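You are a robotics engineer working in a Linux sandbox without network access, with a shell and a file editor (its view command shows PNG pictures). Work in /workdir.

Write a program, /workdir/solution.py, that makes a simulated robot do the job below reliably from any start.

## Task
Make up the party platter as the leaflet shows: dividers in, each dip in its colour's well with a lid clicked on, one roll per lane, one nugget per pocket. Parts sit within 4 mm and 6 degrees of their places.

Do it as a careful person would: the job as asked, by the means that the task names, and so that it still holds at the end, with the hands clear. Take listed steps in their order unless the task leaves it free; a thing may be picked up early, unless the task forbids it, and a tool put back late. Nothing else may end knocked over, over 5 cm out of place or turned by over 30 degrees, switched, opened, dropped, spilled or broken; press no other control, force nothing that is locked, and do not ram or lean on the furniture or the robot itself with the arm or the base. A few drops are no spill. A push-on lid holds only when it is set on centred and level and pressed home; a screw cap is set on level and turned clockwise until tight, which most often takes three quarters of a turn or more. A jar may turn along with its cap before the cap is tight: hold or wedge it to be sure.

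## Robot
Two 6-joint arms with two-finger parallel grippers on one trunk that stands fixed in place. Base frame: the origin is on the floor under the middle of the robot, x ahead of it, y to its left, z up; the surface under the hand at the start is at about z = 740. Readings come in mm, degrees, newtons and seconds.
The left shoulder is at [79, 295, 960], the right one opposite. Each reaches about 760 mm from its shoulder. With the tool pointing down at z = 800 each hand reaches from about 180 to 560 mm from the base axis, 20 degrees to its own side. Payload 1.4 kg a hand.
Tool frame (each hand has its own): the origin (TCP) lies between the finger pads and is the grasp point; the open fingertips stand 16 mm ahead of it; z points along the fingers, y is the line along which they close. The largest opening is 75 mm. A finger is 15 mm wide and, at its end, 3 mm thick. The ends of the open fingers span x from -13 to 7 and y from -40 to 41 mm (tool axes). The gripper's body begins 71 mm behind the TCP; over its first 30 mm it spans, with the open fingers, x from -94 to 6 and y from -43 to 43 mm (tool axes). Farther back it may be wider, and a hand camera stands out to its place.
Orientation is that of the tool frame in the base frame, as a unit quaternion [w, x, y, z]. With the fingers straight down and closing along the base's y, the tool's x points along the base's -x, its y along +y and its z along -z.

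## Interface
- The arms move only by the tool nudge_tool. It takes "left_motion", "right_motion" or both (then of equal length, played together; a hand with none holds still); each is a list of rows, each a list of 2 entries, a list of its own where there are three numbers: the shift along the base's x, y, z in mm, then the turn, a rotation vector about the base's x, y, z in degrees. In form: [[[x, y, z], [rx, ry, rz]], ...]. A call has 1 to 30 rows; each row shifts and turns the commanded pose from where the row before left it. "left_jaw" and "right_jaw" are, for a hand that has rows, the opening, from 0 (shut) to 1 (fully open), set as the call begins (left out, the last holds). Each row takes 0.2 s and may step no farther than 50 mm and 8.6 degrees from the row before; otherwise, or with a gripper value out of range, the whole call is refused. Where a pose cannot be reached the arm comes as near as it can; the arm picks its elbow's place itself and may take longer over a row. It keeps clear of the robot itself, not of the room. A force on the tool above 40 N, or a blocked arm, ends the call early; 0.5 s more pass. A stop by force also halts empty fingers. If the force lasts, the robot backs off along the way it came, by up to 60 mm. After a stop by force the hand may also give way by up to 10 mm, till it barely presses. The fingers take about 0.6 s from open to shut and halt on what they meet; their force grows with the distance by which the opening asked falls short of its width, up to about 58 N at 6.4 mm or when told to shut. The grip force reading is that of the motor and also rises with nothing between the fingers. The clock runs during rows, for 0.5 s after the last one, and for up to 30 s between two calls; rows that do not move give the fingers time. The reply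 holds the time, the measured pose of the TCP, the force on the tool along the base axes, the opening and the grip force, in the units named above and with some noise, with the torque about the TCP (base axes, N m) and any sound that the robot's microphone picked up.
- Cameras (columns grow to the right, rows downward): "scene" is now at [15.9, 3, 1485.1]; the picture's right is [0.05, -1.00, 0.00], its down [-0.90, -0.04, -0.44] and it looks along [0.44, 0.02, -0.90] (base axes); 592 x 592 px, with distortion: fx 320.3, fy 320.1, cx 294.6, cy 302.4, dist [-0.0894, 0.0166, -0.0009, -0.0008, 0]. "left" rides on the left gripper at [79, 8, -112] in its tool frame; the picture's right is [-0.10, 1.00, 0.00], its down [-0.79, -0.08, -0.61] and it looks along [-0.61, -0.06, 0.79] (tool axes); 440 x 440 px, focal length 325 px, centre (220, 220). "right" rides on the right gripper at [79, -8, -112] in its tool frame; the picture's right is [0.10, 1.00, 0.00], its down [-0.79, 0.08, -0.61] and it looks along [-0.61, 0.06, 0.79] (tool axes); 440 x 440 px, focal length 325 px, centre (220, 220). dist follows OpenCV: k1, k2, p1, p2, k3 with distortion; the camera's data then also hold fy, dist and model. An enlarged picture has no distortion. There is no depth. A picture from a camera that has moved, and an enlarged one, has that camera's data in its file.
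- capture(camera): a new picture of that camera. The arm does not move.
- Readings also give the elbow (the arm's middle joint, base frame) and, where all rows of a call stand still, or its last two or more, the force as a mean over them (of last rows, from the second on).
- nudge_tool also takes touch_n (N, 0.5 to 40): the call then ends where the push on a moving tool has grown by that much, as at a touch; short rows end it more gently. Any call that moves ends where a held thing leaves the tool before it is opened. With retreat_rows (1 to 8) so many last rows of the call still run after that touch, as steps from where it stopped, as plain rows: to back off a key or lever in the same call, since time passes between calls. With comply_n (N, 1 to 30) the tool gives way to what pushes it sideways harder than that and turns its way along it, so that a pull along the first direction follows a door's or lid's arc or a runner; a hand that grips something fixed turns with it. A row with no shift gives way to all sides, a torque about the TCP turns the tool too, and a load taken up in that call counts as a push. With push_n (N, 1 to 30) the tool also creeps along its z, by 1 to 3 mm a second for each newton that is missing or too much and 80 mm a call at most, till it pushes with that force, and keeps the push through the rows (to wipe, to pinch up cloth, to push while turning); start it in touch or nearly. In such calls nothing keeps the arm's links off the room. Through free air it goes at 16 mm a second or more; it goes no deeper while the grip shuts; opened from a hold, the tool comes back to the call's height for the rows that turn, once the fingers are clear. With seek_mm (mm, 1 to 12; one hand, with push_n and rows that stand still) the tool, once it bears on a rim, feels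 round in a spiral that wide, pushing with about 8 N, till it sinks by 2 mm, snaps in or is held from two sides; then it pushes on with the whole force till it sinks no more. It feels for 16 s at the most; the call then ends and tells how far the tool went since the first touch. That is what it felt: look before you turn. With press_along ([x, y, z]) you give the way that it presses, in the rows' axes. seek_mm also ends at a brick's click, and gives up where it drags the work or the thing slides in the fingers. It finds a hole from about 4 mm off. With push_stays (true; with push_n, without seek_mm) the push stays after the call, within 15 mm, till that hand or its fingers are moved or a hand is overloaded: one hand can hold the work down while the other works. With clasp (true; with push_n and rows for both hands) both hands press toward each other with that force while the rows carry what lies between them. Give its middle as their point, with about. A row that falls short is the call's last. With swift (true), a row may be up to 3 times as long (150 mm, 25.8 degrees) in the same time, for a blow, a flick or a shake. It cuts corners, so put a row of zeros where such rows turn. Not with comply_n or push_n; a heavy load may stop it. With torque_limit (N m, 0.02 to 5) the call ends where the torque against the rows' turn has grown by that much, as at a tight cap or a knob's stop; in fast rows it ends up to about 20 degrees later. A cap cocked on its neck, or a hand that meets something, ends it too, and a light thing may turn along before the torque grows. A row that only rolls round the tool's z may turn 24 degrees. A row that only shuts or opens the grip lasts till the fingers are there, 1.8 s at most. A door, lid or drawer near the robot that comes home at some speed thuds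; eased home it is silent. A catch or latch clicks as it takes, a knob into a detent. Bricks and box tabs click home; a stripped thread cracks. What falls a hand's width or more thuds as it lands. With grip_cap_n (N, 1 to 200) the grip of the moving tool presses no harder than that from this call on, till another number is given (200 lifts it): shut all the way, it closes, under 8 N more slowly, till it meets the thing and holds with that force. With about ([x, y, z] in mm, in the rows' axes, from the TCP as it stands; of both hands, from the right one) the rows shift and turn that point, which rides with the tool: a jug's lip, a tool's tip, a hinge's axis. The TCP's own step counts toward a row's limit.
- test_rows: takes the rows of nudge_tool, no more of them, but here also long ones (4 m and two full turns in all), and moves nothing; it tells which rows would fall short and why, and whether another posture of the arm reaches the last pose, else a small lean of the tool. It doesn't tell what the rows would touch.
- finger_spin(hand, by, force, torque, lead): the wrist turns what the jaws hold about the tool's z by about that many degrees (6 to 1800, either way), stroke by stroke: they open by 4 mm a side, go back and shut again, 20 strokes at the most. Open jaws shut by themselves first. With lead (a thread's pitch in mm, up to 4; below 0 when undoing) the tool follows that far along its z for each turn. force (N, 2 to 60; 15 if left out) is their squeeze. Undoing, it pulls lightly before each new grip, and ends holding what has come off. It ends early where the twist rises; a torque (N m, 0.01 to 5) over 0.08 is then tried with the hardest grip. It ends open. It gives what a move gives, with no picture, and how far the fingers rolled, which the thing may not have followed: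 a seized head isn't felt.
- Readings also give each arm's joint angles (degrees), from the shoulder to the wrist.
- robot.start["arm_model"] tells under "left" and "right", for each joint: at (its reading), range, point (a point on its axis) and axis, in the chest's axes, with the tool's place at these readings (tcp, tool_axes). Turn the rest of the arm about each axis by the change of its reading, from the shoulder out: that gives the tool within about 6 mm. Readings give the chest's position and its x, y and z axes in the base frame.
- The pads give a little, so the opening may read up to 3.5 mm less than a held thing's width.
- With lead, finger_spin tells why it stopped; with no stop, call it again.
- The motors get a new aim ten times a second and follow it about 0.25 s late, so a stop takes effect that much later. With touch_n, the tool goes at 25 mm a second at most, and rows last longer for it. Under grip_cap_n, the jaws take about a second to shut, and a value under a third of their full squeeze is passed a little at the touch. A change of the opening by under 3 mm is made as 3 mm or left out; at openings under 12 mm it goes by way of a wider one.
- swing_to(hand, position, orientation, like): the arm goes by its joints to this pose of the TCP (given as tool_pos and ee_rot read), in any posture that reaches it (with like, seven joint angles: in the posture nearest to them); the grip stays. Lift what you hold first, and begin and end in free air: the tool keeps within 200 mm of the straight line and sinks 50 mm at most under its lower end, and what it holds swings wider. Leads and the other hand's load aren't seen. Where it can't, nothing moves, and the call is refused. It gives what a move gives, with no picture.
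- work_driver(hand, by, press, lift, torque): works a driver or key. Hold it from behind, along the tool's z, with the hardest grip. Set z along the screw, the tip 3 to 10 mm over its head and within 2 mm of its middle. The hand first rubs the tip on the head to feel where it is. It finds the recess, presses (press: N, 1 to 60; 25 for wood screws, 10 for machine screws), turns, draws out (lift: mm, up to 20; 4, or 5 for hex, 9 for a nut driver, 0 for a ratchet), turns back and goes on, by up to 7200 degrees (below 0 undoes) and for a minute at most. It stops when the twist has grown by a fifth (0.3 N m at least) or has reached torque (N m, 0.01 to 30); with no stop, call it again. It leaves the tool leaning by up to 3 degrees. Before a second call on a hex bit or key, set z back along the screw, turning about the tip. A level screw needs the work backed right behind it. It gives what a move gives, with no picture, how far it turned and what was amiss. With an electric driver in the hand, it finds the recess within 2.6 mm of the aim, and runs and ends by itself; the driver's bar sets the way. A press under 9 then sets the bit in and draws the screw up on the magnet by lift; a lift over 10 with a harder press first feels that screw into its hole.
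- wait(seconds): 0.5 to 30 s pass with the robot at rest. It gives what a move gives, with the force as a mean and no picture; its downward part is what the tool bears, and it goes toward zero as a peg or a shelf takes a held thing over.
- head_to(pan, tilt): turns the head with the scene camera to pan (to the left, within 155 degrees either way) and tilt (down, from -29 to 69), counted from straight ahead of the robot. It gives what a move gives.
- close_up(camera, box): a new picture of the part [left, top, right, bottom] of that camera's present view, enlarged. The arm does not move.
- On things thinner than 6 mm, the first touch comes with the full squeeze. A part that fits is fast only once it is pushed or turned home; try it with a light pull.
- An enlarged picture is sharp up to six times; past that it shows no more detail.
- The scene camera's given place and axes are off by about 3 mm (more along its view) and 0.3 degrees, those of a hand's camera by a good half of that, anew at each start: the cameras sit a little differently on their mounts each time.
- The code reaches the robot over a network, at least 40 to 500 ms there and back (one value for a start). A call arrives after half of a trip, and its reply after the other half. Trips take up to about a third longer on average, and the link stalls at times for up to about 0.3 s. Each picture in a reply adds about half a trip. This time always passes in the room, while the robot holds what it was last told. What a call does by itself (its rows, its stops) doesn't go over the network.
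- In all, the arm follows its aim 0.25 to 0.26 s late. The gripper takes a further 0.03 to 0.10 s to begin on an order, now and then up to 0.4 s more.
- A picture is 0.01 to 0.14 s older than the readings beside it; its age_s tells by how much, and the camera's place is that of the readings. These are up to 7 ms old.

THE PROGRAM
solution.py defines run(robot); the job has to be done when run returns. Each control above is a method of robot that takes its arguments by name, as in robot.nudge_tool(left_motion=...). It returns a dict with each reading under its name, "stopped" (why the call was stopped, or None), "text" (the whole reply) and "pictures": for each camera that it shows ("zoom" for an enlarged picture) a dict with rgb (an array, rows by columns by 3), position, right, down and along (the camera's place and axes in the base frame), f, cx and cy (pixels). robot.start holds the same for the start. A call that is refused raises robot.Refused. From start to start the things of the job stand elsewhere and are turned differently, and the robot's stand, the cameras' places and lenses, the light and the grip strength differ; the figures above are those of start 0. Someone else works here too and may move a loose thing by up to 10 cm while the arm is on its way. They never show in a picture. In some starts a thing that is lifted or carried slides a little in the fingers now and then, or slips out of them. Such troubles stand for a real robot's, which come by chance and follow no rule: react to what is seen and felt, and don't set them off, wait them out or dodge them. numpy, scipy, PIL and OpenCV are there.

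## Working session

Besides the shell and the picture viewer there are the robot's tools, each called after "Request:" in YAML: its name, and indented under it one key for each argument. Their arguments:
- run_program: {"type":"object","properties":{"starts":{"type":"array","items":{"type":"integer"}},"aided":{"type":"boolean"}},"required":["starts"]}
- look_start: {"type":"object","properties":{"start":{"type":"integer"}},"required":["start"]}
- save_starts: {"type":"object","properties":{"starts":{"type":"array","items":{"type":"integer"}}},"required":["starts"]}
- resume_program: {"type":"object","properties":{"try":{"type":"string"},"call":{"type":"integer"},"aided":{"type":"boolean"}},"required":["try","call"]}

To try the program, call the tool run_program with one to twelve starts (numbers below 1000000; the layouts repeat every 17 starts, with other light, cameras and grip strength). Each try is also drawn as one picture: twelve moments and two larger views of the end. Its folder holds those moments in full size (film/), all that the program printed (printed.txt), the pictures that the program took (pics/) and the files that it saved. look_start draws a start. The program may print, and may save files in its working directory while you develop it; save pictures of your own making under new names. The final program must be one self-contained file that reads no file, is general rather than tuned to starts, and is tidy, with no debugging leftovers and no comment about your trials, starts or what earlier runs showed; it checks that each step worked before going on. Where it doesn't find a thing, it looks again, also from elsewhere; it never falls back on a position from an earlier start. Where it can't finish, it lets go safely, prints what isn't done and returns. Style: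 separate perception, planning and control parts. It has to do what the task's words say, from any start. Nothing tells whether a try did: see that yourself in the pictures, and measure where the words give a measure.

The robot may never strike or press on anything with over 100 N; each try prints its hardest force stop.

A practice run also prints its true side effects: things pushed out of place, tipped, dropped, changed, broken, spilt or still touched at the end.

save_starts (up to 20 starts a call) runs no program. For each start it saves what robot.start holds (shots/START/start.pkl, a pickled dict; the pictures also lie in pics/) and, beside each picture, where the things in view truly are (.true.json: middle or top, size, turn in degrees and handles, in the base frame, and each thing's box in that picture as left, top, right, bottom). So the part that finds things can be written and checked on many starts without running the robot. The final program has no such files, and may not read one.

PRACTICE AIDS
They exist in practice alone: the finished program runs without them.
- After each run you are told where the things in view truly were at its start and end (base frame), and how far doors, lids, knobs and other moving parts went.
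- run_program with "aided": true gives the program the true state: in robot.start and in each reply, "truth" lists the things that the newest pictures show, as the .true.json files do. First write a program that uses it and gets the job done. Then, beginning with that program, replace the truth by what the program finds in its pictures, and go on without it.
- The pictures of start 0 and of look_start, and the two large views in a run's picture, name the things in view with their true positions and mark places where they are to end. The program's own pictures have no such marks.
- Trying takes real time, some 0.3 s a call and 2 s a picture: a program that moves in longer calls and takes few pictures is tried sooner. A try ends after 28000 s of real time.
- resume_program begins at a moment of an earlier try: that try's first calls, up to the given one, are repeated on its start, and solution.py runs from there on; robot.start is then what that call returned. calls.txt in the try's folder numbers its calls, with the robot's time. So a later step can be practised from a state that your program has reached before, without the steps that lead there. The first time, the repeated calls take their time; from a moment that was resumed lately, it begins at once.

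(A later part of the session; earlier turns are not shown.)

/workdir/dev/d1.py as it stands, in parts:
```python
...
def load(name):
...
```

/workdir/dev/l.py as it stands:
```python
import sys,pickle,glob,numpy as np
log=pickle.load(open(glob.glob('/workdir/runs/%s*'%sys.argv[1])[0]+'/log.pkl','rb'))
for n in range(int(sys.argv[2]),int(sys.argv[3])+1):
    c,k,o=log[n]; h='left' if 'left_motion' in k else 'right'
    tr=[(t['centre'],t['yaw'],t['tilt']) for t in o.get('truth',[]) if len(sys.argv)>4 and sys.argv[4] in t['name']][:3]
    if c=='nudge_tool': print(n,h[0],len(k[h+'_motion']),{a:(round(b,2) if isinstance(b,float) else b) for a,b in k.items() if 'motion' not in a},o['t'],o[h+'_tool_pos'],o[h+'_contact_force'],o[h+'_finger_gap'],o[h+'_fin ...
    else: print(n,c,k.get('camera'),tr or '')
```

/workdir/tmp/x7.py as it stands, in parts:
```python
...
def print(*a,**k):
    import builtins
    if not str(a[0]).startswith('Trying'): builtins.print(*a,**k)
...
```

```bash
cd /workdir; python3 - <<'E'
import pickle,collections
for d in ['032_start24','030_start35']:
    L=pickle.load(open(f'runs/{d}/log.pkl','rb'))
    c=collections.Counter()
    for i,(n,k,o) in enumerate(L):
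        if isinstance(o,dict) and o.get('stopped'):
            c[o['stopped']]+=1
            if c[o['stopped']]==1: print(i,{a:b for a,b in k.items() if 'motion' not in a},o.get('text','')[:900])
    print(c)
E
for r in runs/032_*; do grep '^pos' $r/out.txt | cut -c1-700; done; grep 'course 3' runs/032_start35/out.txt; for r in runs/030_*; do grep 'roll (3' $r/out.txt | cut -c1-420; done;  for r in runs/029_*; do grep 'roll pos' $r/out.txt | cut -c1-420; done
```

```text
pos 26.6 25.2/2.9 26.5/0.9 26.5/0.7! 26.5/0.0 26.5/0.0 26.5/0.0 26.5/0.0 26.5/0.0 26.5/0.1 26.5/0.1 26.5/0.1 26.5/0.1 26.5/0.1 26.5/0.1 26.5/0.0 26.5/0.0 26.5/0.0 26.5/0.1 26.5/0.0 26.5/0.0 26.5/0.0 26.5/0.0 26.5/0.1 26.5/0.0 26.5/0.1 26.5/0.1 26.5/0.1 26.5/0.0 26.5/0.1 26.5/0.1 26.5/0.1 26.5/0.0 26.5/0.1 26.5/0.1 26.5/0.1 26.5/0.0 26.5/0.1 26.5/0.2 26.5/0.1 26.5/0.1 26.5/0.0 26.5/0.0 26.5/0.0 26.5/0.1 26.5/0.1 26.5/0.0 26.5/0.0 26.5/0.1 26.5/0.1 26.5/0.0 26.5/0.0 26.5/0.0 26.5/0.1 26.5/0.0 26.5/0.0 26.5/0.1 26.5/0.0 26.5/0.0 26.5/0.0 26.5/0.0 26.5/0.0 26.5/0.1 26.5/0.1 26.5/0.2 26.5/0.0 26.5/0.0 26.5/0.0 26.5/0.0 26.5/0.0 26.5/0.1
pos 26.1 24.8/3.0 26.2/2.0! 25.5/2.0! 25.8/0.0 25.8/0.1 25.8/0.0 25.8/0.0 25.8/0.0 25.8/0.0 25.8/0.1 25.8/0.1 25.8/0.0 25.8/0.1 25.8/0.0 25.8/0.0 25.8/0.0 25.8/0.0 25.8/0.1 25.8/0.1 25.8/0.0 25.8/0.0 25.8/0.0 25.8/0.0 25.8/0.0 25.8/0.1 25.8/0.1 25.8/0.1 25.8/0.1 25.8/0.1 25.8/0.1 25.8/0.1 25.8/0.1 25.8/0.1 25.8/0.1 25.8/0.0 25.8/0.1 25.8/0.1 25.8/0.0 25.8/0.0 25.8/0.0 25.8/0.0 25.8/0.0 25.8/0.0 25.8/0.0 25.8/0.1 25.8/0.1 25.8/0.1 25.8/0.1 25.8/0.2 25.8/0.0 25.8/0.1 25.8/0.1 25.8/0.0 25.8/0.0 25.8/0.1 25.8/0.0 25.8/0.0 25.8/0.1 25.8/0.0 25.8/0.1 25.8/0.0 25.8/0.1 25.8/0.0 25.8/0.0 25.8/0.1 25.8/0.1 25.8/0.0 25.8/0.0 25.8/0.0 25.8/0.1
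pos 25.6 24.5/3.3! 25.5/0.0! 25.5/0.1 25.5/0.0 25.5/0.1 25.5/0.3 25.5/0.1 25.5/0.1 25.5/0.0 25.5/0.1 25.5/0.1 25.5/0.2 25.5/0.0 25.5/0.1 25.5/0.0 25.5/0.0 25.5/0.1 25.5/0.1 25.5/0.1 25.5/0.0 25.5/0.2 25.5/0.1 25.5/0.0 25.5/0.1 25.5/0.0 25.5/0.1 25.5/0.0 25.5/0.0 25.5/0.1 25.5/0.1 25.5/0.0 25.5/0.0 25.5/0.1 25.5/0.2 25.5/0.1 25.5/0.0 25.5/0.1 25.5/0.0 25.5/0.1 25.5/0.1 25.5/0.0 25.5/0.1 25.5/0.0 25.5/0.1 25.5/0.0 25.5/0.0 25.5/0.1 25.5/0.1 25.5/0.1 25.5/0.0 25.5/0.0 25.5/0.0 25.5/0.0 25.5/0.1 25.5/0.1 25.5/0.1 25.5/0.1 25.5/0.0 25.5/0.1 25.5/0.0 25.5/0.1 25.5/0.1 25.5/0.0 25.5/0.2 25.5/0.0 25.5/0.0 25.5/0.1 25.5/0.0 25.5/0.1 25.5/0.0
pos 26.6 27.0/0.9! 27.0/0.8 25.5/2.3! 27.0/1.4! 27.0/0.1 27.0/0.0 27.0/0.1 27.0/0.0 27.0/0.1 27.0/0.1 27.0/0.1 27.0/0.1 27.0/0.2 27.0/0.0 27.0/0.0 27.0/0.0 27.0/0.0 27.0/0.1 27.0/0.0 27.0/0.0 27.0/0.0 27.0/0.0 27.0/0.1 27.0/0.1 27.0/0.0 27.0/0.1 27.0/0.0 27.0/0.0 27.0/0.1 27.0/0.1 27.0/0.1 27.0/0.0 27.0/0.0 27.0/0.0 27.0/0.1 27.0/0.0 27.0/0.0 27.0/0.1 27.0/0.0 27.0/0.0 27.0/0.0 27.0/0.1 27.0/0.0 27.0/0.1 27.0/0.1 27.0/0.0 27.0/0.1 27.0/0.1 27.0/0.2 27.0/0.0 27.0/0.1 27.0/0.1 27.0/0.1 27.0/0.0 27.0/0.0 27.0/0.1 27.0/0.1 27.0/0.1 27.0/0.0 27.0/0.0 27.0/0.1 27.0/0.0 27.0/0.1 27.0/0.1 27.0/0.0 27.0/0.0 27.0/0.1 27.0/0.1 27.0/0.0 27.0/0.0
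pos 26.1 26.2/1.5 25.1/2.7! 26.2/1.3 25.1/2.4! 24.7/2.9! 25.8/2.2! 26.2/1.7 24.7/3.1! 25.1/3.1! 26.2/2.0 25.1/2.7! 26.2/1.3! 25.8/0.2 25.8/0.0 25.8/0.1 25.8/0.0 25.8/0.1 25.8/0.2 25.8/0.0 25.8/0.0 25.8/0.1 25.8/0.1 25.8/0.2 25.8/0.0 25.8/0.1 25.8/0.0 25.8/0.0 25.8/0.1 25.8/0.0 25.8/0.0 25.8/0.1 25.8/0.1 25.8/0.0 25.8/0.1 25.8/0.0 25.8/0.2 25.8/0.0 25.8/0.0 25.8/0.0 25.8/0.1 25.8/0.0 25.8/0.1 25.8/0.0 25.8/0.2 25.8/0.0 25.8/0.1 25.8/0.0 25.8/0.0 25.8/0.1 25.8/0.0 25.8/0.1 25.8/0.1 25.8/0.2 25.8/0.0 25.8/0.1 25.8/0.1 25.8/0.1 25.8/0.0 25.8/0.1 25.8/0.0 25.8/0.1 25.8/0.1 25.8/0.0 25.8/0.0 25.8/0.1 25.8/0.0 25.8/0.1 25.8/0.1 25.8/0.0 25.8/0.0
pos 25.6 24.3/3.6! 25.8/1.8 23.9/4.4! 25.5/2.6! 25.8/2.0 24.3/3.6! 25.8/1.9! 23.9/4.3! 25.5/2.1! 25.8/1.9 25.1/2.8! 24.3/3.8 25.8/1.9 23.9/4.0! 25.5/2.1! 25.8/2.3 25.1/3.0! 25.1/3.4! 25.1/3.2! 25.5/2.0! 25.8/2.0 25.1/2.8! 24.7/3.2! 25.8/1.8 25.1/2.7! 25.5/2.8! 25.8/1.6 24.7/3.3! 25.8/0.0! 25.8/0.0 25.8/0.1 25.8/0.1 25.8/0.1 25.8/0.2 25.8/0.0 25.8/0.0 25.8/0.1 25.8/0.0 25.8/0.0 25.8/0.0 25.8/0.0 25.8/0.0 25.8/0.1 25.8/0.1 25.8/0.1 25.8/0.0 25.8/0.2 25.8/0.1 25.8/0.1 25.8/0.0 25.8/0.1 25.8/0.0 25.8/0.0 25.8/0.0 25.8/0.1 25.8/0.0 25.8/0.0 25.8/0.2 25.8/0.1 25.8/0.0 25.8/0.0 25.8/0.0 25.8/0.0 25.8/0.1 25.8/0.0 25.8/0.0 25.8/0.0 25.8/0.1 25.8/0.2 25.8/0.1
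course 3 1.1:24.7/3.4! 0.7:24.7/3.3 0.8:24.7/3.2 0.8:24.7/3.7
course 3 1.1:23.2/6.0! 0.8:23.2/5.8 0.8:23.2/6.0 0.7:23.2/6.1
course 3 1.1:24.7/4.2! 0.8:24.7/3.9 0.7:24.7/2.9 0.8:24.7/3.1
course 3 1.0:23.2/5.5! 0.8:23.2/5.6 0.8:23.2/5.7 0.7:23.2/5.6
course 3 1.0:25.1/2.7 0.7:25.1/2.4 0.8:25.1/3.1 0.7:25.1/3.2
course 3 1.0:23.9/4.6! 0.8:23.9/4.0 0.7:23.9/4.2 0.8:23.9/4.4
course 3 1.1:24.3/3.9! 0.8:24.3/3.4 0.8:24.3/3.5 0.7:24.3/3.9
course 3 1.0:24.7/2.9 0.7:24.7/3.1 0.8:24.7/2.8 0.8:24.7/2.6
course 3 1.1:23.6/4.5! 0.8:23.6/4.8 0.7:23.6/5.2 0.8:23.6/5.5
course 3 1.2:25.1/3.1 0.8:25.1/2.8 0.8:25.1/2.8 0.7:25.1/2.4
course 3 1.1:24.7/3.5! 0.7:24.7/3.4 0.8:24.7/3.3 0.8:24.7/3.3
course 3 1.1:23.2/5.2! 0.8:23.2/5.6 0.7:23.2/5.7 0.8:23.2/5.7
course 3 1.2:25.1/2.9 0.8:25.1/3.1 0.8:25.1/2.9 0.7:25.1/3.4
course 3 1.6:23.6/5.0! 0.8:23.6/5.2 0.7:23.6/4.9 0.8:23.6/5.0
course 3 1.1:22.0/6.8! 1.4:25.1/1.9 0.8:25.1/2.2 0.8:25.1/2.3
roll (30, 25.2, 200) left 29.9>24.7/3.9!>25.3/0.0 30.3>25.3/0.1 30.3>25.3/0.1 30.3>25.3/0.1 30.3>25.3/0.0 30.3>25.3/0.1 30.3>25.3/0.1 30.3>25.3/0.1 30.3>25.3/0.0 30.3>25.3/0.1 30.3>25.3/0.0 30.3>25.3/0.1 30.3>25.3/0.1 30.3>25.3/0.0 30.3>25.3/0.1 30.3>25.3/0.1
roll (36, 25.2, 200) left 36.4>24.5/2.6!>24.5/3.7 36.4>24.1/3.8!>24.1/3.7 36.2>23.6/4.7!>23.8/4.7 35.9>25.2/2.6!>25.2/2.5 36.2>23.8/4.4!>24.0/4.3 35.9>24.5/2.7!>24.7/3.1 35.5>25.2/2.1 36.2>25.5/0.2!>25.5/0.1 35.5>25.5/0.2 35.5>25.5/0.1 35.5>25.5/0.0 35.5>25.5/0.0 35.5>25.5/0.1 35.5>25.5/0.0 35.5>25.5/0.0 35.5>25.5/0.0
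roll (30, 25.2, 4) left 30.4>24.5/3.6!>24.5/3.6 28.6>25.2/0.0!>25.2/0.0 30.1>26.2/0.2 30.1>26.2/0.1 30.1>24.1/0.1 30.1>24.1/0.1 30.1>26.2/0.0 30.1>24.1/0.2 31.1>24.1/0.1 28.2>24.3/0.0 30.3>24.3/0.0 30.3>26.4/0.0 30.3>26.4/0.0 30.3>26.4/0.1 30.3>26.4/0.0 28.2>24.3/0.0
roll (30, np.float64(24.0), 200) left 30.3>22.3/6.1!>22.3/7.1 30.3>21.8/7.5!>24.0/0.0 29.9>24.0/0.1 29.9>24.0/0.0 29.9>23.0/0.1 29.9>23.0/0.1 29.9>23.0/0.0 29.9>23.0/0.1 29.9>21.9/0.0 29.9>22.1/1.1 30.1>21.2/0.8 30.3>21.4/1.4 30.4>19.7/2.0 29.8>21.4/0.0
roll (30, 25.2, 200) left 30.0>25.5/2.4 30.4>23.9/4.3!>23.9/4.0 30.0>25.5/2.1 30.4>23.9/4.6 30.0>25.5/2.5!>25.5/2.7 30.4>23.9/4.9!>23.9/4.8 29.6>25.5/3.1!>25.5/2.3 30.4>25.8/2.1 29.6>24.3/3.6 30.4>23.9/4.4!>23.9/4.2 30.0>25.5/2.1 30.4>24.3/3.7!>24.3/3.8 30.4>23.9/4.7!>23.9/4.6 30.0>25.5/2.9!>25.5/2.5! 30.4>23.9/5.1!>23.9/5.3 29.6>25.5/2.6!>25.5/2.3
roll (36, 25.2, 200) left 36.5>25.5/1.9 35.7>24.7/3.3!>24.7/2.9 35.7>25.5/2.8!>25.1/2.9 36.1>25.5/2.3 35.7>25.1/2.7!>25.1/2.3 36.1>25.5/1.7 35.7>25.1/2.1!>25.1/2.4 36.1>25.5/1.8 35.7>24.3/2.9!>24.3/3.3 35.3>24.7/3.1!>24.7/2.4 35.7>25.1/2.7!>25.1/2.4 36.1>25.5/2.1 35.7>24.3/3.2!>24.3/3.2 36.5>24.3/3.5!>24.3/3.6 36.5>23.9/4.1!>23.9/4.0 35.7>25.5/2.5!>25.5/2.0
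roll (30, 25.2, 4) left 30.8>19.0/6.7!>25.8/0.0 29.6>23.9/0.0 29.6>23.9/0.0 29.6>23.9/0.1 29.6>25.8/0.1 29.6>25.8/0.0 29.6>25.8/0.1 29.6>25.8/0.0 30.8>23.9/0.0 29.6>25.8/0.1 29.6>25.8/0.1 30.8>24.7/0.0 29.6>25.8/0.1 29.6>23.9/0.0 29.6>25.8/0.0 29.6>25.8/0.1
roll (30, np.float64(24.0), 200) left 29.6>24.3/3.7 30.4>23.9/4.5!>23.9/4.6 30.0>23.2/6.1!>23.2/6.0 30.4>23.9/4.4 30.0>23.9/4.7 29.6>23.6/4.8 29.6>22.8/0.0!>22.8/0.0 29.6>22.8/0.0 29.6>21.7/0.1 29.6>21.7/0.1 29.6>21.7/0.0 29.6>21.7/0.0 29.6>20.9/0.2 30.0>20.9/0.3
roll (30, 25.2, 200) left 30.0>25.5/2.2 30.3>23.7/5.1!>23.7/4.9 29.7>25.2/2.9!>25.2/2.9 30.3>25.5/3.0 29.7>24.3/4.0!>24.3/4.3 30.3>25.5/1.6 29.7>24.0/4.2!>24.0/4.3 30.0>25.5/2.6 30.6>24.0/4.6!>24.0/4.4 30.0>25.5/2.5 30.3>24.0/4.5!>24.0/4.6 30.0>25.5/2.4 30.6>24.3/4.3!>24.3/4.0 30.3>25.5/2.0 29.7>24.3/4.4!>24.3/3.8 30.3>23.7/4.5!>23.7/4.5
roll (36, 25.2, 200) left 35.7>25.2/2.4!>25.2/2.5 36.3>25.5/1.9 35.7>24.6/2.9!>24.6/3.4 35.7>25.2/2.6!>25.2/2.8 36.3>25.5/1.6 35.7>24.9/2.7!>24.9/2.7 35.7>25.2/3.0!>25.2/2.4 36.3>25.5/2.4 35.7>24.3/3.7!>24.3/4.2 36.3>25.5/0.1!>25.5/0.1 35.7>25.5/0.1 35.7>25.5/0.1 35.7>25.5/0.0 35.7>25.5/0.0 35.7>25.5/0.1 35.7>25.5/0.1
roll (30, 25.2, 4) left 30.3>24.3/4.6!>24.3/4.2 30.3>24.3/3.3!>24.3/3.6 30.3>24.3/3.7!>24.3/3.7 30.3>24.3/3.6!>24.3/3.6 30.3>24.3/4.2!>24.3/3.8 30.3>24.3/3.4!>24.3/4.2 30.3>23.4/5.1!>23.4/5.2 29.4>22.8/7.0!>25.5/2.2 29.7>23.1/6.6!>25.8/2.6 30.3>24.3/4.2!>24.3/3.8 30.3>24.3/3.2!>24.3/4.0 30.3>25.8/0.1 29.7>25.8/0.0 30.6>24.6/0.1 29.7>25.5/0.1 29.7>25.5/0.0
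roll (30, np.float64(24.0), 200) left 29.7>24.3/3.7 30.3>23.1/6.3!>23.1/5.9 30.3>24.0/4.5 30.0>23.7/4.7 29.7>23.7/5.1 29.7>23.7/5.6 29.7>23.4/5.5 29.4>23.4/5.3 30.6>22.8/6.1 29.7>22.8/6.4 29.7>21.9/4.2!>21.9/4.4 30.0>21.0/6.6!>21.0/6.6 30.0>21.9/4.2 29.7>21.6/5.5
roll pos 24.5 left 30.4/0.1>24.0/4.8! 29.9/0.0>24.0/4.5! 29.9/0.1>24.0/4.4! 29.9/0.1>25.7/1.4 29.6/0.1>22.8/6.6 29.8/0.0>23.1/5.3! 30.1/0.1>24.7/2.8! 29.6/0.1>24.0/4.2! 29.9/0.0>23.0/6.9 29.9/0.0>24.1/3.7! 30.1/0.0>23.1/5.6 30.1/0.0>23.0/6.7
roll pos 24.5 left 30.0/0.1>24.7/3.3! 29.6/0.0>23.2/5.9! 30.4/0.0>24.7/3.6 29.6/0.1>23.6/5.2! 30.4/0.0>25.1/3.3 30.0/0.0>24.3/4.4! 30.4/0.1>24.7/3.3 29.6/0.0>23.6/5.0! 29.6/0.0>23.6/5.4! 29.6/0.0>23.2/6.0! 30.4/0.0>24.7/3.2 29.6/0.1>23.9/4.0!
roll pos 24.5 left 30.4/0.0>23.4/5.2! 30.4/0.0>23.7/4.4! 29.8/0.1>23.0/5.6! 30.1/0.0>24.6/2.9! 29.4/0.1>23.0/5.3! 30.4/0.1>25.0/2.5 29.8/0.0>22.7/6.2 29.8/0.1>23.0/5.2! 30.1/0.1>23.0/6.1! 30.1/0.1>23.0/6.1! 30.1/0.2>24.3/4.0! 30.1/0.0>24.6/3.3
roll pos 24.5 left 30.3/0.0>24.6/3.7 29.7/0.0>23.4/5.3! 30.3/0.1>24.9/2.8 30.0/0.1>24.0/4.4! 30.0/0.1>24.6/3.5! 29.7/0.0>23.4/5.3! 30.3/0.1>24.9/3.0 30.0/0.2>23.7/4.6! 29.7/0.0>23.7/5.1! 29.7/0.1>23.7/5.2! 29.7/0.0>23.4/5.9! 30.3/0.0>24.9/3.0Traceback (most recent call last):
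  File "<stdin>", line 3, in <module>
FileNotFoundError: [Errno 2] No such file or directory: 'runs/032_start24/log.pkl'
```

```bash
cd /workdir; ls runs/032_start35 runs/030_start35; grep -n -i 'stop' runs/030_start35/calls.txt | head -5 | cut -c1-400; sed -n 60,75p runs/030_start35/calls.txt | cut -c1-300; python3 dev/l.py 034_start59 460 470 | cut -c1-260
```

```text
runs/030_start35:
calls.txt
film
film.png
out.txt
pics
printed.txt
solution.py

runs/032_start35:
calls.txt
film
film.png
out.txt
pics
printed.txt
solution.py
60 121.6 s nudge_tool
61 123.2 s nudge_tool
62 124.2 s nudge_tool
63 125.2 s nudge_tool
64 126.6 s nudge_tool
65 128.1 s nudge_tool
66 129.1 s nudge_tool
67 130.1 s nudge_tool
68 131.5 s nudge_tool
69 133.0 s nudge_tool
70 134.8 s nudge_tool
71 136.2 s nudge_tool
72 137.8 s nudge_tool
73 139.9 s nudge_tool
74 141.5 s nudge_tool
75 143.0 s nudge_tool
460 l 7 {} 1005.0 [371.8, 507.5, 792.4] [0.0, 0.2, 0.2] 43.9 0.1   
461 l 4 {} 1006.5 [372.1, 506.3, 788.2] [0.0, 0.7, 1.0] 43.9 0.1   
462 l 3 {} 1007.8 [371.9, 506.5, 786.0] [-0.3, -0.7, 1.1] 43.9 0.0   
463 l 7 {} 1009.8 [370.4, 505.7, 779.0] [0.6, 1.4, 0.9] 43.9 0.1   
464 l 4 {} 1011.3 [370.8, 505.3, 775.7] [0.3, 0.2, 1.1] 43.9 0.0   
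465 l 4 {} 1012.8 [370.4, 504.5, 772.0] [-0.4, -0.2, 0.4] 43.9 0.0   
466 l 4 {} 1014.3 [369.9, 503.0, 767.0] [-1.8, 0.2, 0.6] 43.9 0.1   
467 l 9 {'grip_cap_n': 1.6, 'left_jaw': 0.0} 1018.5 [370.6, 504.3, 766.4] [-1.2, -1.1, 1.7] 17.1 14.4   
468 l 6 {'left_jaw': 0.58} 1020.5 [371.8, 503.8, 766.6] [0.3, -0.1, 0.3] 43.9 0.1   
469 l 13 {} 1023.8 [369.8, 508.2, 821.3] [0.3, 0.1, -1.2] 43.9 0.0   
470 l 20 {} 1028.5 [267.4, 461.0, 1046.1] [1.6, 0.5, 1.2] 43.9 0.0   
```

```bash
cd /workdir; cat > dev/x9.py <<'E'
import glob,sys,pickle,numpy as np
for run in sys.argv[1:]:
  for d in sorted(glob.glob('/workdir/runs/%s*'%run)):
    L=pickle.load(open(d+'/log.pkl','rb')); last={}; t=0; out=[]
    for i,(name,k,o) in enumerate(L):
        if not isinstance(o,dict): continue
        if name=='nudge_tool' and k.get('grip_cap_n') in (4,1.6):
            h='left' if 'left_motion' in k else 'right'
            nxt=[x[2] for x in L[i+1:i+9] if isinstance(x[2],dict) and x[0]=='nudge_tool' and h+'_jaw' not in x[1]][:3]
            out.append('%.1fs %.0f>%.1f/%.1f>%s'%(o['t']-t,last[h],o[h+'_finger_gap'],o[h+'_finger_force'],','.join('%.1f'%x[h+'_finger_gap'] for x in nxt)))
        t=o.get('t',t)
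        for h in('left','right'):
            if h+'_finger_gap' in o: last[h]=o[h+'_finger_gap']
    print(d[-7:],' | '.join(out))
E
python3 dev/x9.py 034; python3 dev/x9.py 027 | cut -c1-420; python3 dev/l.py 034_start58 480 490 | cut -c1-260
```

```text
start52 3.6s 44>26.0/1.9>26.0,26.0,26.0 | 3.4s 44>24.6/3.1>24.6,24.6,24.6 | 3.4s 44>26.0/1.9>26.0,26.0,26.0 | 3.4s 44>26.4/1.3>26.4,26.4,26.4 | 2.8s 34>24.2/4.0>24.2,24.4,24.2 | 3.4s 44>24.8/3.2>24.8,24.8,24.8 | 3.0s 35>25.2/1.9>25.4,25.4,25.4 | 3.5s 44>25.8/1.6>25.8,25.8,25.8
start53 3.4s 44>26.2/1.4>26.2,26.2,26.2 | 3.6s 44>26.4/2.2>26.4,26.4,26.4 | 3.2s 35>26.5/1.0>26.5,26.5,26.5 | 3.5s 44>26.2/1.3>26.2,26.2,26.2 | 3.4s 44>24.7/3.6>24.7,24.7,24.7 | 3.4s 44>24.5/3.8>24.5,24.5,24.5 | 3.6s 43>24.0/3.5>24.0,24.0,24.0
start54 3.6s 44>26.6/1.1>26.6,26.6,26.6 | 2.8s 35>24.2/3.1>24.2,24.2,24.2 | 3.4s 44>26.4/1.8>26.4,26.4,26.4 | 2.8s 35>26.2/1.8>26.2,26.2,26.2 | 3.4s 44>24.7/3.2>24.7,24.7,24.7 | 3.0s 38>26.2/2.0>26.2,26.2,26.2 | 3.4s 44>26.4/2.0>26.4,26.4,26.4 | 2.8s 35>26.2/1.4>26.2,26.2,26.2 | 3.6s 44>25.9/2.2>25.9,25.9,25.9 | 2.8s 35>26.2/2.2>26.2,26.2,26.2 | 2.8s 35>24.7/3.3>24.7,24.7,24.7 | 3.5s 44>25.9/1.6>25.9,25.9,25.9 | 3.5s 44>26.4/1.0>26.4,26.4,26.4
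start55 3.4s 44>24.7/2.6>24.7,24.7,24.7 | 2.8s 35>24.5/3.2>24.5,24.5,24.5 | 3.6s 44>26.0/1.9>26.0,26.0,26.0 | 3.4s 44>24.7/3.1>24.7,24.7,24.7 | 3.6s 44>26.2/1.7>26.2,26.2,26.2 | 2.9s 38>24.8/3.1>24.8,24.8,24.8 | 3.4s 44>24.7/3.3>24.7,24.7,24.7 | 3.4s 44>24.5/3.2>24.5,24.5,24.5
start56 3.6s 44>26.0/1.8>26.0,26.0,26.0 | 3.8s 44>26.3/1.0>26.3,26.3,26.3 | 3.6s 44>25.8/2.0>25.8,25.8,25.8 | 3.6s 44>24.4/2.6>24.4,24.4,24.4 | 3.6s 43>24.1/3.1>24.1,24.1,24.1 | 3.9s 44>26.3/1.3>26.3,26.3,26.3
start57 3.7s 44>25.9/2.3>25.9,25.9,25.9 | 3.7s 44>26.3/1.5>26.3,26.3,26.3 | 3.8s 44>26.6/1.2>26.6,26.6,26.6 | 3.9s 44>25.9/1.6>25.9,25.9,25.9 | 3.6s 44>24.8/3.9>24.8,24.8,24.8 | 3.6s 44>24.4/3.5>24.4,24.4,24.4 | 3.0s 36>25.9/1.8>25.9,25.9,25.9 | 3.0s 35>24.8/3.3>24.8,24.8,24.8
start58 3.7s 44>26.4/1.4>26.4,26.4,26.4 | 3.6s 44>25.8/1.9>25.8,25.8,25.8 | 3.5s 44>26.2/1.4>26.2,26.2,26.2 | 3.9s 44>26.4/1.4>26.4,26.4,26.4 | 3.1s 38>25.8/1.8>25.8,25.8,25.8 | 3.5s 44>24.6/3.6>24.6,24.6,24.6 | 3.5s 44>24.4/3.8>24.4,24.4,24.4 | 2.7s 34>25.6/2.0>0.0,0.0,0.0 | 2.9s 35>25.6/2.5>25.4,25.4,25.4 | 3.1s 34>25.8/1.3>0.0,0.0,0.0 | 3.1s 35>26.2/1.5>0.0,0.0,0.0 | 2.9s 35>26.4/1.3>26.4,26.4,26.4
start59 3.5s 44>24.4/3.3>24.4,24.4,24.4 | 3.7s 44>26.6/1.4>26.6,26.6,26.6 | 3.6s 44>24.4/3.9>24.4,24.4,24.4 | 3.4s 44>25.9/1.9>25.9,25.9,25.9 | 4.2s 44>17.1/14.4>43.9,43.9 | 3.9s 44>22.1/1.0>0.0,0.0,0.0 | 3.9s 44>19.8/4.4>43.8,43.8 | 3.9s 44>22.1/1.7>22.1,22.1,22.1 | 3.4s 35>15.6/1.6>34.6,34.6 | 5.2s 44>0.0/17.4>43.8,43.8 | 3.1s 35>25.1/1.9>11.8,0.0,0.0 | 3.5s 38>22.2/0.4>0.1,0.1,0.1 | 3.5s 38>22.3/0.9>0.0,0.0,0.0 | 3.0s 35>25.3/1.9>25.3,25.3,25.3 | 3.3s 38>26.4/1.2>0.0,0.0,0.0 | 3.0s 35>26.3/1.7>26.3,26.3,26.3 | 2.9s 35>26.5/1.4>26.5,26.5,26.5 | 2.9s 34>24.3/3.7>24.3,24.3,24.3
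start60 3.5s 44>24.8/3.0>24.8,24.8,24.8 | 3.5s 44>24.7/3.7>24.7,24.7,24.7 | 3.6s 44>24.5/4.2>24.5,24.5,24.5 | 3.5s 44>25.0/3.5>25.0,25.0,25.0 | 2.9s 35>24.7/3.4>24.7,24.7,24.7 | 3.6s 44>24.5/3.4>24.5,24.5,24.5 | 3.5s 43>24.1/4.1>24.1,24.1,24.1
start61 3.5s 44>24.4/3.8>24.4,24.4,24.4 | 3.6s 44>25.8/2.1>25.8,25.8,25.8 | 3.5s 44>24.6/2.9>24.6,24.6,24.6 | 3.6s 44>26.0/1.8>26.0,26.0,26.0 | 3.2s 35>26.2/2.3>26.2,26.2,26.2 | 3.6s 44>24.8/3.2>24.8,24.8,24.8 | 3.6s 44>24.6/3.1>24.6,24.6,24.6
start19 3.4s 43>22.6/6.3>22.6,22.6,22.6 | 3.8s 42>25.2/2.6>25.2,25.2,25.2 | 3.6s 43>22.9/6.3>22.9,22.9,22.9 | 3.8s 43>22.7/7.1>22.7,22.7,22.7 | 3.8s 43>22.6/6.6>22.6,22.6,22.6 | 3.9s 42>24.4/3.1>24.4,24.4,24.4
start20 3.4s 43>23.0/6.0>23.0,23.0,23.0 | 3.4s 43>23.0/6.7>23.0,23.0,23.0 | 3.2s 37>24.9/2.9>24.9,24.9,24.9 | 3.7s 43>22.7/7.0>22.7,22.4,22.4 | 3.1s 38>23.0/6.3>23.0,23.0,23.0 | 3.7s 43>22.7/7.4>22.7,22.7,22.7 | 3.5s 43>24.6/3.2>24.6,24.6,24.6 | 3.0s 34>22.7/6.0>22.7,22.7,22.7 | 3.4s 43>24.4/2.7>24.4,24.4,24.4 | 3.4s 43>23.2/6.2>23.0,23.0,23.0
start21 3.2s 43>22.7/6.1>22.7,22.7,22.7 | 3.4s 43>23.7/4.8>23.7,23.7,23.7 | 3.4s 43>24.6/3.2>24.6,24.6,24.6 | 3.6s 43>22.7/7.0>22.7,22.7,22.7 | 3.5s 43>22.2/5.4>22.2,22.2,22.2 | 3.2s 37>21.8/5.8>21.8,21.8,21.8 | 3.4s 43>24.6/3.5>24.6,24.6,24.6 | 2.9s 32>22.7/4.5>22.7,22.7,22.7 | 2.8s 33>22.7/4.9>22.7,22.7,22.7
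start23 3.2s 43>22.8/6.8>22.8,23.0,23.0 | 3.6s 43>22.6/6.5>22.6,22.6,22.6 | 3.6s 43>21.7/5.1>21.7,21.7,21.7 | 3.4s 43>24.9/3.5>24.9,24.9,24.9 | 3.2s 43>22.4/5.7>22.4,22.4,22.4 | 3.4s 43>23.0/5.6>23.0,23.0,23.0 | 3.2s 37>23.0/6.1>23.0,23.0,23.0
start24 3.3s 42>23.6/5.0>23.6,23.6,23.6 | 3.4s 43>23.6/4.8>23.6,23.6,23.6 | 3.6s 43>22.4/7.1>22.4,22.4,22.4 | 3.4s 42>23.6/5.1>23.6,23.6,23.6 | 3.6s 43>22.6/6.5>22.6,22.6,22.6 | 3.3s 43>21.9/6.3>21.9,21.9,21.9 | 3.0s 33>21.8/5.7>21.8,21.8,21.8 | 3.5s 34>17.9/5.7>17.9,17.9,17.9
start26 3.4s 43>23.1/5.3>23.1,23.1,23.1 | 3.6s 43>22.8/5.6>22.8,22.8,22.8 | 3.6s 43>24.8/3.2>24.8,24.8,24.8 | 3.2s 43>22.8/6.5>22.8,22.8,22.8 | 3.6s 43>22.0/5.7>22.0,22.0,22.0 | 3.3s 43>22.8/6.6>22.8,22.8,22.8
start27 3.7s 43>22.5/6.0>22.5,22.5,22.5 | 3.6s 43>24.6/3.5>24.6,24.6,24.6 | 3.6s 43>22.3/6.3>22.3,22.3,22.3 | 3.5s 44>23.0/6.0>23.0,23.0,23.0 | 3.7s 43>24.8/2.9>24.8,24.8,24.8 | 3.1s 34>24.8/2.8>24.8,24.8,24.8 | 3.5s 43>24.6/2.9>24.6,24.6,24.6 | 3.5s 43>23.7/5.2>23.7,23.7,23.7
start28 3.5s 43>23.9/5.4>23.9,23.9,23.9 | 3.3s 43>22.7/5.6>22.7,22.7,22.7 | 3.5s 43>22.7/6.2>22.7,22.7,22.7 | 3.5s 43>23.7/4.4>23.7,23.7,23.7 | 3.1s 37>22.3/5.8>22.3,22.3,22.3 | 3.5s 43>22.9/6.0>22.9,22.9,22.9 | 3.5s 43>24.8/3.2>24.8,24.8,24.8
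start32 3.6s 43>22.7/6.4>22.7,22.7,22.7 | 3.4s 43>23.8/4.5>23.8,23.8,23.8 | 3.6s 43>22.7/5.9>22.7,22.7,22.7 | 3.2s 37>22.3/5.7>22.3,22.3,22.3 | 3.6s 43>23.0/5.1>23.0,23.0,23.0 | 3.3s 43>25.0/2.7>25.0,25.0,25.0 | 2.8s 33>23.4/4.5>23.4,23.4,23.4 | 3.4s 43>22.9/5.0>22.9,22.9,22.9
start34 3.2s 43>22.6/7.4>22.6,22.6,22.6 | 3.4s 42>22.3/7.2>22.3,22.3,22.3 | 3.8s 43>23.0/6.4>23.0,23.0,23.0 | 3.7s 43>22.6/6.2>22.6,22.6,22.6 | 3.7s 42>22.3/7.0>22.3,22.3,22.3 | 3.2s 37>22.0/7.5>22.0,22.0,22.0 | 3.0s 34>21.7/6.4>21.7,21.7,21.7 | 3.4s 43>24.4/3.0>24.4,24.5,24.5 | 2.6s 34>22.4/7.1>22.4,22.4,22.4
480 l 8 {} 1053.1 [356.5, 41.6, 799.2] [-0.8, 1.0, 0.4] 34.4 0.0   
481 l 4 {} 1054.6 [356.8, 40.7, 794.9] [0.2, -1.2, 0.6] 34.4 0.0   
482 l 3 {} 1055.9 [356.9, 40.3, 792.9] [-0.2, -0.2, 1.3] 34.4 0.2   
483 l 7 {} 1058.0 [356.1, 41.1, 785.0] [-0.5, -0.1, 0.8] 34.2 0.1   
484 l 4 {} 1059.5 [355.6, 40.8, 782.9] [-1.3, 2.9, 0.9] 34.2 0.0   
485 l 4 {} 1061.0 [356.9, 40.8, 777.4] [-1.4, 1.3, 0.6] 34.2 0.1   
486 l 4 {} 1062.5 [357.7, 40.7, 773.5] [0.6, -0.2, 0.6] 34.2 0.0   
487 l 9 {'grip_cap_n': 1.6, 'left_jaw': 0.0} 1065.2 [355.5, 41.2, 772.6] [0.0, 0.6, 2.2] 25.6 2.0   
488 l 13 {} 1069.3 [355.2, 43.1, 828.6] [0.9, -0.6, 0.4] 0.0 44.6  stopped in row 12 (left hand): the held thing left the tool; the comma 
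489 l 10 {} 1072.0 [355.1, 43.1, 828.6] [-0.4, -1.1, 0.4] 0.0 44.3   
490 capture left 
```

```bash
cd /workdir; for d in runs/034_* runs/027_*; do echo $d; grep 'MOVE . roll\|RAKE\|rake' $d/out.txt | sed 's/^.*MOVE//' | cut -c1-75 | awk '{printf "%s |", $0} END {print ""}' | sed 's/ y[-0-9]* t[-0-9]* l[-0-9]* a[-0-9]*//g; s/roll//g' | cut -c1-700; done; cat src/90_job.py
```

```text
runs/034_start52
 l (341,374)->(507,91) c1.3 g28/44/33 | l (457,377)->(467,91) c1.1 g28/44/33 | l (399,370)->(428,91) c1.0 g28/44/33 | l (514,373)->(389,91) c1.0 g28/44/33 | l (390,89)->(388,91) c3.8 g28/35/33 | l (293,418)->(349,91) c1.1 g28/44/33 | l (350,89)->(349,91) c3.4 g28/37/37 | l (593,433)->(309,91) c3.3 g28/44/33 |
runs/034_start53
 l (316,399)->(449,138) c1.0 g28/44/33 | l (374,405)->(409,139) c1.0 g28/44/33 | l (411,136)->(409,139) c3.5 g28/35/33 | l (435,464)->(369,139) c1.1 g28/44/33 | l (494,469)->(330,139) c1.1 g28/44/33 | l (258,404)->(290,138) c1.2 g28/44/33 | l (199,398)->(251,138) c5.0 g28/43/33 |
runs/034_start54
 l (489,306)->(464,30) c1.5 g28/44/33 | l (466,27)->(465,30) c4.7 g28/34/33 | l (257,305)->(425,30) c1.0 g28/44/33 | l (425,27)->(425,30) c3.9 g28/35/33 | l (315,300)->(386,30) c1.0 g28/44/33 | l (386,28)->(386,30) c2.0 g28/38/33 | l (373,306)->(346,31) c1.0 g28/44/33 | r (347,28)->(346,31) c2.7 g28/38/33 | l (431,300)->(307,32) c1.3 g28/44/33 | l (307,28)->(307,32) c3.8 g28/35/33 | l (307,29)->(306,32) c4.2 g28/35/33 | l (199,299)->(300,275)* c6.5 g28/43/37 | l (302,276)->(267,32) c1.0 g28/44/33 |
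runs/034_start55
 l (419,442)->(410,129) c1.1 g28/44/33 | l (411,127)->(410,129) c3.5 g28/35/33 | l (303,438)->(371,128) c1.3 g28/44/33 | l (245,442)->(332,126) c1.6 g28/44/33 | l (361,446)->(292,125) c1.6 g28/44/33 | l (292,121)->(292,125) c2.0 g28/38/33 | l (528,476)->(253,123) c3.1 g28/44/33 | l (186,434)->(213,121) c6.7 g28/43/33 |
runs/034_start56
 l (412,435)->(437,156) c1.0 g28/44/33 | l (296,427)->(398,155) c1.0 g28/44/33 | l (354,437)->(358,155) c1.1 g28/44/33 | l (238,429)->(318,154) c1.5 g28/44/33 | l (527,481)->(279,153) c1.9 g28/43/37 | l (176,470)->(240,152) c2.4 g28/44/33 |
runs/034_start57
 l (356,430)->(450,145) c1.0 g28/44/33 | l (415,426)->(411,147) c1.0 g28/44/37 | l (299,422)->(371,150) c1.1 g28/44/33 | l (239,429)->(332,152) c1.2 g28/44/33 | l (507,464)->(292,154) c3.3 g28/44/37 | l (182,419)->(253,156) c5.4 g28/44/33 | l (255,158)->(253,156) c3.5 g28/35/33 | l (254,153)->(253,156) c3.5 g28/35/33 |
runs/034_start58
 l (351,344)->(564,50) c3.5 g28/43/33 | l (409,338)->(523,51) c2.3 g28/44/33 | l (467,343)->(483,52) c1.5 g28/44/37 | l (293,339)->(444,53) c1.0 g28/44/33 | l (441,51)->(441,53) c2.0 g28/38/33 | l (538,374)->(402,54) c1.2 g28/44/33 | l (625,332)->(363,54) c5.3 g28/44/33 | l (361,51)->(363,54) c4.7 g28/35/33 | l (482,50)->(481,53) c3.8 g28/38/33 | r (362,44)->(363,54) c4.0 g28/35/33 | l (359,43)->(363,54) c11.4 g28/34/33 | l (361,46)->(363,54) c4.3 g28/35/33 | l (359,46)->(363,54) c11.6 g28/34/33 | r (362,50)->(363,54) c3.9 g28/35/33 | l (361,48)->(362,54) c5.4 g28/34/33 |
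runs/034_start59
 l (367,399)->(499,139) c1.0 g28/44/33 | l (251,400)->(460,139) c1.0 g28/44/33 | l (309,405)->(420,139) c0.8 g28/44/37 | l (493,467)->(380,139) c1.3 g28/44/33 | l (376,490)->(341,139) c2.5 g28/43/33 | l (374,486)->(341,139) c2.9 g28/43/33 | l (372,490)->(341,139) c2.9 g28/44/37 | l (373,490)->(341,139) c2.8 g28/43/33 | l (373,490)->(341,139) c2.7 g28/43/33 | l (582,423)->(301,139) c6.1 g28/34/33 | l (582,425)->(301,139) c8.2 g28/44/33 | l (583,424)->(301,139) c8.6 g28/35/33 | l (342,141)->(341,139) c2.2 g28/38/37 | l (342,142)->(341,139) c2.8 g28/38/37 | l (583,408)->(301,139) c6.9 g28/34/33 | l (302,136)->(301,139) c4.4 g28/38/33 | l (301,136)->(301,139) c4.7 g28/35/33 | l (301,136)->(301,1
runs/034_start60
 l (362,349)->(499,89) c1.2 g28/44/33 | l (536,356)->(459,89) c0.7 g28/44/37 | l (304,355)->(420,89) c1.0 g28/44/33 | l (478,350)->(380,89) c1.0 g28/44/33 | l (380,86)->(380,89) c3.5 g28/35/33 | l (420,355)->(340,89) c1.0 g28/44/33 | l (297,441)->(301,89) c2.5 g28/43/33 |
runs/034_start61
 l (416,399)->(549,139) c1.8 g28/43/33 | l (359,405)->(509,139) c0.8 g28/44/37 | l (301,399)->(469,139) c1.0 g28/44/33 | l (474,405)->(430,139) c1.0 g28/44/33 | l (431,136)->(430,139) c3.5 g28/35/33 | l (532,399)->(390,139) c1.1 g28/44/33 | l (616,486)->(351,139) c5.9 g28/44/33 |
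runs/027_start19
 l (314,399)->(448,139) c1.0 g28/43/33 | l (492,469)->(409,139) c1.0 g28/43/33 | l (372,405)->(369,139) c1.1 g28/43/33 | l (432,469)->(330,139) c1.1 g28/43/33 | l (256,404)->(290,139) c1.4 g28/43/33 | l (198,398)->(251,139) c5.7 g28/43/33 |
runs/027_start20
 l (487,306)->(463,30) c1.5 g28/43/33 | l (313,299)->(424,30) c1.0 g28/43/33 | l (424,27)->(424,30) c2.9 g28/37/33 | l (255,305)->(385,30) c1.0 g28/43/37 | l (382,31)->(385,30) c1.7 g28/37/37 | l (371,305)->(346,31) c1.0 g28/43/33 | l (429,300)->(306,31) c1.0 g28/43/33 | l (306,28)->(306,31) c3.5 g28/33/33 | l (198,299)->(300,275)* c7.2 g28/43/37 | l (301,275)->(267,32) c1.4 g28/43/33 |
runs/027_start21
 l (421,442)->(411,129) c1.0 g28/43/33 | l (305,438)->(372,128) c1.3 g28/43/33 | l (247,442)->(332,126) c1.3 g28/43/37 | l (363,446)->(293,125) c1.7 g28/43/33 | l (189,435)->(253,123) c4.2 g28/43/33 | l (531,475)->(253,123) c4.4 g28/43/37 | l (255,121)->(252,123) c3.2 g28/37/37 | l (189,432)->(213,121) c5.9 g28/43/33 | l (216,119)->(213,121) c6.8 g28/33/33 | l (216,119)->(213,121) c7.0 g28/33/33 | l (217,120)->(213,121) c10.0 g28/33/33 | l (213,119)->(213,121) c3.5 g28/33/33 | l (212,119)->(213,121) c4.8 g28/33/33 |
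runs/027_start23
 l (356,429)->(450,145) c1.0 g28/43/33 | l (414,425)->(410,148) c1.0 g28/43/33 | l (298,422)->(371,150) c1.1 g28/43/33 | l (240,426)->(331,152) c1.2 g28/43/33 | l (507,460)->(292,154) c2.5 g28/43/37 | l (182,419)->(252,156) c4.9 g28/43/33 | l (254,159)->(252,156) c2.2 g28/37/33 |
runs/027_start24
 l (351,343)->(564,49) c3.5 g28/43/33 | l (409,337)->(524,50) c2.4 g28/43/33 | l (467,343)->(485,51) c1.7 g28/43/37 | l (293,338)->(445,52) c1.0 g28/43/33 | l (538,374)->(406,53) c1.4 g28/43/33 | l (625,331)->(366,54) c6.8 g28/43/33 | l (366,45)->(366,53) c3.5 g28/33/33 | l (562,47)->(563,49) c10.1 g28/33/33 |
runs/027_start26
 l (362,349)->(498,89) c1.2 g28/43/33 | l (535,356)->(459,89) c1.0 g28/43/33 | l (304,355)->(419,89) c1.0 g28/43/33 | l (477,349)->(380,89) c1.0 g28/43/33 | l (420,355)->(340,89) c1.0 g28/43/37 | l (297,441)->(301,89) c3.0 g28/43/33 |
runs/027_start27
 l (415,399)->(549,139) c1.8 g28/43/33 | l (357,405)->(509,139) c1.1 g28/43/33 | l (299,399)->(470,140) c1.0 g28/43/33 | l (531,399)->(430,140) c1.8 g28/43/33 | l (473,406)->(391,139) c1.0 g28/43/33 | l (389,137)->(391,139) c3.5 g28/33/33 | l (614,487)->(400,350)* c6.9 g28/43/37 | l (396,351)->(351,139) c1.4 g28/43/33 |
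runs/027_start28
 l (363,332)->(482,99) c1.0 g28/43/33 | l (476,365)->(443,98) c1.7 g28/43/33 | l (534,369)->(403,98) c1.0 g28/43/33 | l (418,373)->(363,97) c1.0 g28/43/33 | l (363,95)->(363,97) c3.4 g28/37/37 | l (302,377)->(324,96) c1.3 g28/43/33 | l (229,434)->(284,96) c1.9 g28/43/33 |
runs/027_start32
 l (416,298)->(549,38) c2.8 g28/43/33 | l (358,304)->(510,38) c1.9 g28/43/37 | l (532,299)->(470,38) c1.6 g28/43/33 | l (472,35)->(471,38) c4.1 g28/37/37 | l (475,309)->(431,38) c1.0 g28/43/33 | l (300,298)->(391,38) c1.0 g28/43/33 | l (390,35)->(391,38) c2.0 g28/37/33 | l (589,304)->(352,38) c2.5 g28/43/33 |
runs/027_start34
 l (490,354)->(449,88) c1.0 g28/43/33 | l (316,348)->(409,89) c0.7 g28/43/37 | l (432,348)->(370,89) c1.0 g28/43/33 | l (374,354)->(330,88) c1.0 g28/43/33 | l (239,391)->(291,88) c1.0 g28/43/33 | l (178,398)->(238,397)* c7.8 g0/0/0 | l (409,89)->(409,88) c2.0 g28/37/33 | l (199,395)->(425,275)* c6.0 g28/43/37 | l (198,398)->(251,89) c6.5 g28/43/33 | l (199,397)->(425,275)* c6.8 g28/43/37 | l (425,272)->(251,89) c1.0 g28/43/33 | l (408,91)->(409,88) c2.0 g28/37/33 |
# ======================================================================================
# The job
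# ======================================================================================

class Job:
    ALLOWED = np.array([4.0, 6.0])     # mm and degrees off a place
    TRIES_PER_PLACE = 6

    def __init__(self, robot):
        self.calibration = Calibration()
        self.table = Table(self.calibration)
        self.arms = {hand: Arm(robot, hand, self.calibration) for hand in SIDE}
        self.cameras = Cameras(robot, self.arms, self.table)
        self.hands = Hands(self.arms, self.table, self.cameras)
        self.steps_behind, self.setbacks, self.patience = set(), 0, 30

    # ---- looking

    def find_platter(self):
        """Gives a close view of the platter, after searching the whole table for it if need be."""
        view = self.cameras.platter()
        if self.table.sight(view):
            return view
        old = self.table.platter
        self.calibration.loosen_platter(10, 3, search_platter(self.cameras.overview()))
        self.table.carry_along(old)
        view = self.cameras.platter()
        if not self.table.sight(view):
            raise Setback("the platter is not to be seen")
        return view

    def survey(self):
        """Brings the knowledge of the table up to date, from the scene camera."""
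        table = self.table
        for arm in self.arms.values():
            self.hands.park(arm)
        held = self.hands.load and self.hands.load.move.part
        if held:
            held.pose = self.arms[self.hands.load.move.hand].pose @ self.hands.load.held
        views = [self.find_platter(), *self.cameras.sides()]
        table.forget(table.review(views, [part for part in table.parts if part is not held]))
        for kind in table.missing():
            table.search(kind, views)
        return views

    def search_closely(self, views):
        """Looks for missing parts with the hands' cameras, first where the scene camera sees least."""
        table = self.table
        spots = [(x, board[1, 3] + y) for x in (195, 640, 420) for y in (70, -70) for board in table.boards]
        for x, y in spots + [(x, table.platter[1, 3]) for x in (195, 400)]:
            left = y > table.platter[1, 3]
            if any(kind.food == left for kind in table.missing()) or table.missing() and x == 420:
                arm = self.arms["left" if left else "right"]
                view = self.hands.look_at(arm, np.array([x, y, TABLE + 15]), 0, -30 if x < 300 else 0)
                views += [view] * bool(view)
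                for kind in table.missing():
                    table.search(kind, views[-1:])
        for kind in table.missing():
            table.search(kind, views, leniency=0.3)

    def calibrate(self, arm):
        """Learns an arm's errors from views of the platter; they count only if it stayed in place."""
        for _ in range(3):
            before = copy.deepcopy(vars(self.calibration))
            centre = self.table.platter[:3, 3] + UP * 10
            bearing = np.arctan2(*(centre - shoulder(arm.hand))[1::-1]) / DEG
            views = (self.hands.look_at(arm, centre, bearing + yaw * SIDE[arm.hand], tilt, distance)
                     for yaw, tilt, distance in ((0, 0, 300), (55, 10, 250), (-50, 0, 300), (-10, -20, 300)))
            sights = sum(bool(view) and self.table.sight(view) for view in views)
            self.hands.park(arm)
            if self.table.sight(self.cameras.platter()) and sights >= 3:
                return
            vars(self.calibration).update(before)
            self.survey()
        raise Setback(f"the {arm.hand} camera does not find the platter")

    def get_ready(self):
        table = self.table
        for arm in self.arms.values():
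            arm.follow(np.linspace(arm.joints, PARKED, 12)[1:], 35, FULL_GAP)
        overview = self.cameras.overview()
        self.calibration.loosen_platter(10, 3, search_platter(overview))
        table.read_ring_colours(self.find_platter())
        table.boards, table.leaflet = search_furniture(overview, table.platter)
        for arm in self.arms.values():
            self.calibrate(arm)
        table.boards, table.leaflet = search_furniture(self.cameras.overview(), table.platter)
        table.boards = [refine_outline(view, BOARD_TOP, board) for view, board in zip(self.cameras.sides(), table.boards)]
        self.search_closely(self.survey())
        table.clips = [table.resting(DIVIDER, divider.pose)[0] for divider in table.parts_of(DIVIDER)]

    # ---- doing

    def in_place(self, place, leniency=1.0):
        """Whether a place holds its part: with a good margin at no leniency, just within the allowance at full."""
        part = self.table.occupant(place)
        limits = place.kind.near_enough + leniency * np.maximum(self.ALLOWED - place.kind.near_enough, 0)
        return bool(part) and self.table.suits(part, place) and all(self.table.miss(part, place) < limits)

    def seated(self, place):
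        """Less margin will do after some tries, and once the job has gone on to a later step."""
        leniency = max(ramp(place.tries, 2, 5), 0.7 * (place.kind in self.steps_behind))
        return self.in_place(place, leniency) and not place.balked

    def done(self, place):
        return place.clicked if place.kind is LID else self.seated(place)

    def open_places(self, kind):
        places = self.table.places_of(kind)
        if kind is LID:
            places = [place for place, well in zip(places, self.table.places_of(CUP)) if self.in_place(well)]
        return [place for place in places if not self.done(place) and place.tries < self.TRIES_PER_PLACE]

    def advance(self, places):
        """Does one thing toward filling some places; tells whether there was any."""
        place, planner = places[0], Planner(self.table, self.setbacks)
        if place.kind is LID and self.seated(place):
            lid = self.table.occupant(place)
            place.clicked = self.hands.press(lid, *planner.press(lid))
            place.balked = not place.clicked
            return True
        move = planner.next_move([place for place in places if not self.seated(place)])
        if move and self.hands.approach(move, 0.2 + 0.2 * ramp(self.setbacks, 2, 6)) and Planner(self.table).still_possible(move):
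            self.carry_out(move)
        return bool(move)

    def carry_out(self, move):
        if not move.width:
            self.hands.rake(move)
            self.search_closely(self.survey())
        elif move.place and self.seated(move.place) and not move.part.kind.food:
            move.place.tries += 1
        else:
            self.hands.take(move)
            if move.place:
                move.place.tries += 1
                move.place.balked = False
            self.deliver(move, move.goal)

    def deliver(self, move, goal):
        """Puts the load down; a lid may go home with that already."""
        self.hands.put(goal)
        if move.place and move.part.kind is LID:
            move.place.clicked = self.arms[move.hand].clicked
        self.hands.check_put(move)

    def recover(self, setback):
        print("Trying anew:", setback)
        self.setbacks += 1
        self.hands.check_load()
        views = self.survey()
        if self.hands.load:
            self.unload(self.hands.load)
        else:
            self.search_closely(views)

    def unload(self, load):
        """Takes a load on to its place if it can still get there, or else back."""
        move = load.move
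        goal = move.goal if load.goal is None else self.table.platter @ load.goal
        load.attempts += 1
        self.deliver(move, goal if load.attempts < 3 and Planner(self.table).still_reachable(move, goal) else load.origin)

    def do_step(self, kind):
        """Works on the places of one kind until all are filled, or it runs out of tries or of moves."""
        self.setbacks, setback, idle = 0, None, 0
        for _ in range(6 * kind.count + 8):
            try:
                if setback:
                    self.recover(setback)
                elif not self.open_places(kind):
                    self.survey()
                places, setback = self.open_places(kind), None
                if not places or idle == 3:
                    return
                if not self.advance(places):
                    idle += 1
                    raise Setback(f"no {kind.name} is found that can be put in")
            except Setback as error:
                setback, self.patience = error, self.patience - 1
                if not self.patience:
                    raise

    def work(self):
        self.get_ready()
        for _ in range(3):
            for kind, _ in LEAFLET_STEPS:
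                if self.open_places(kind):
                    self.do_step(kind)
                self.steps_behind.add(kind)

    def report(self):
        undone = [place for place in self.table.places
                  if not (self.done(place) or place.kind is not LID and self.in_place(place))]
        for place in undone:
            print(f"Not done: {place.kind.name} {self.table.places_of(place.kind).index(place) + 1}")
        if not undone:
            print("The platter is made up.")


def run(robot):
    job = Job(robot)
    try:
        job.work()
    except Setback as setback:
        print("Giving up:", setback)
    job.hands.leave()
    job.report()
```

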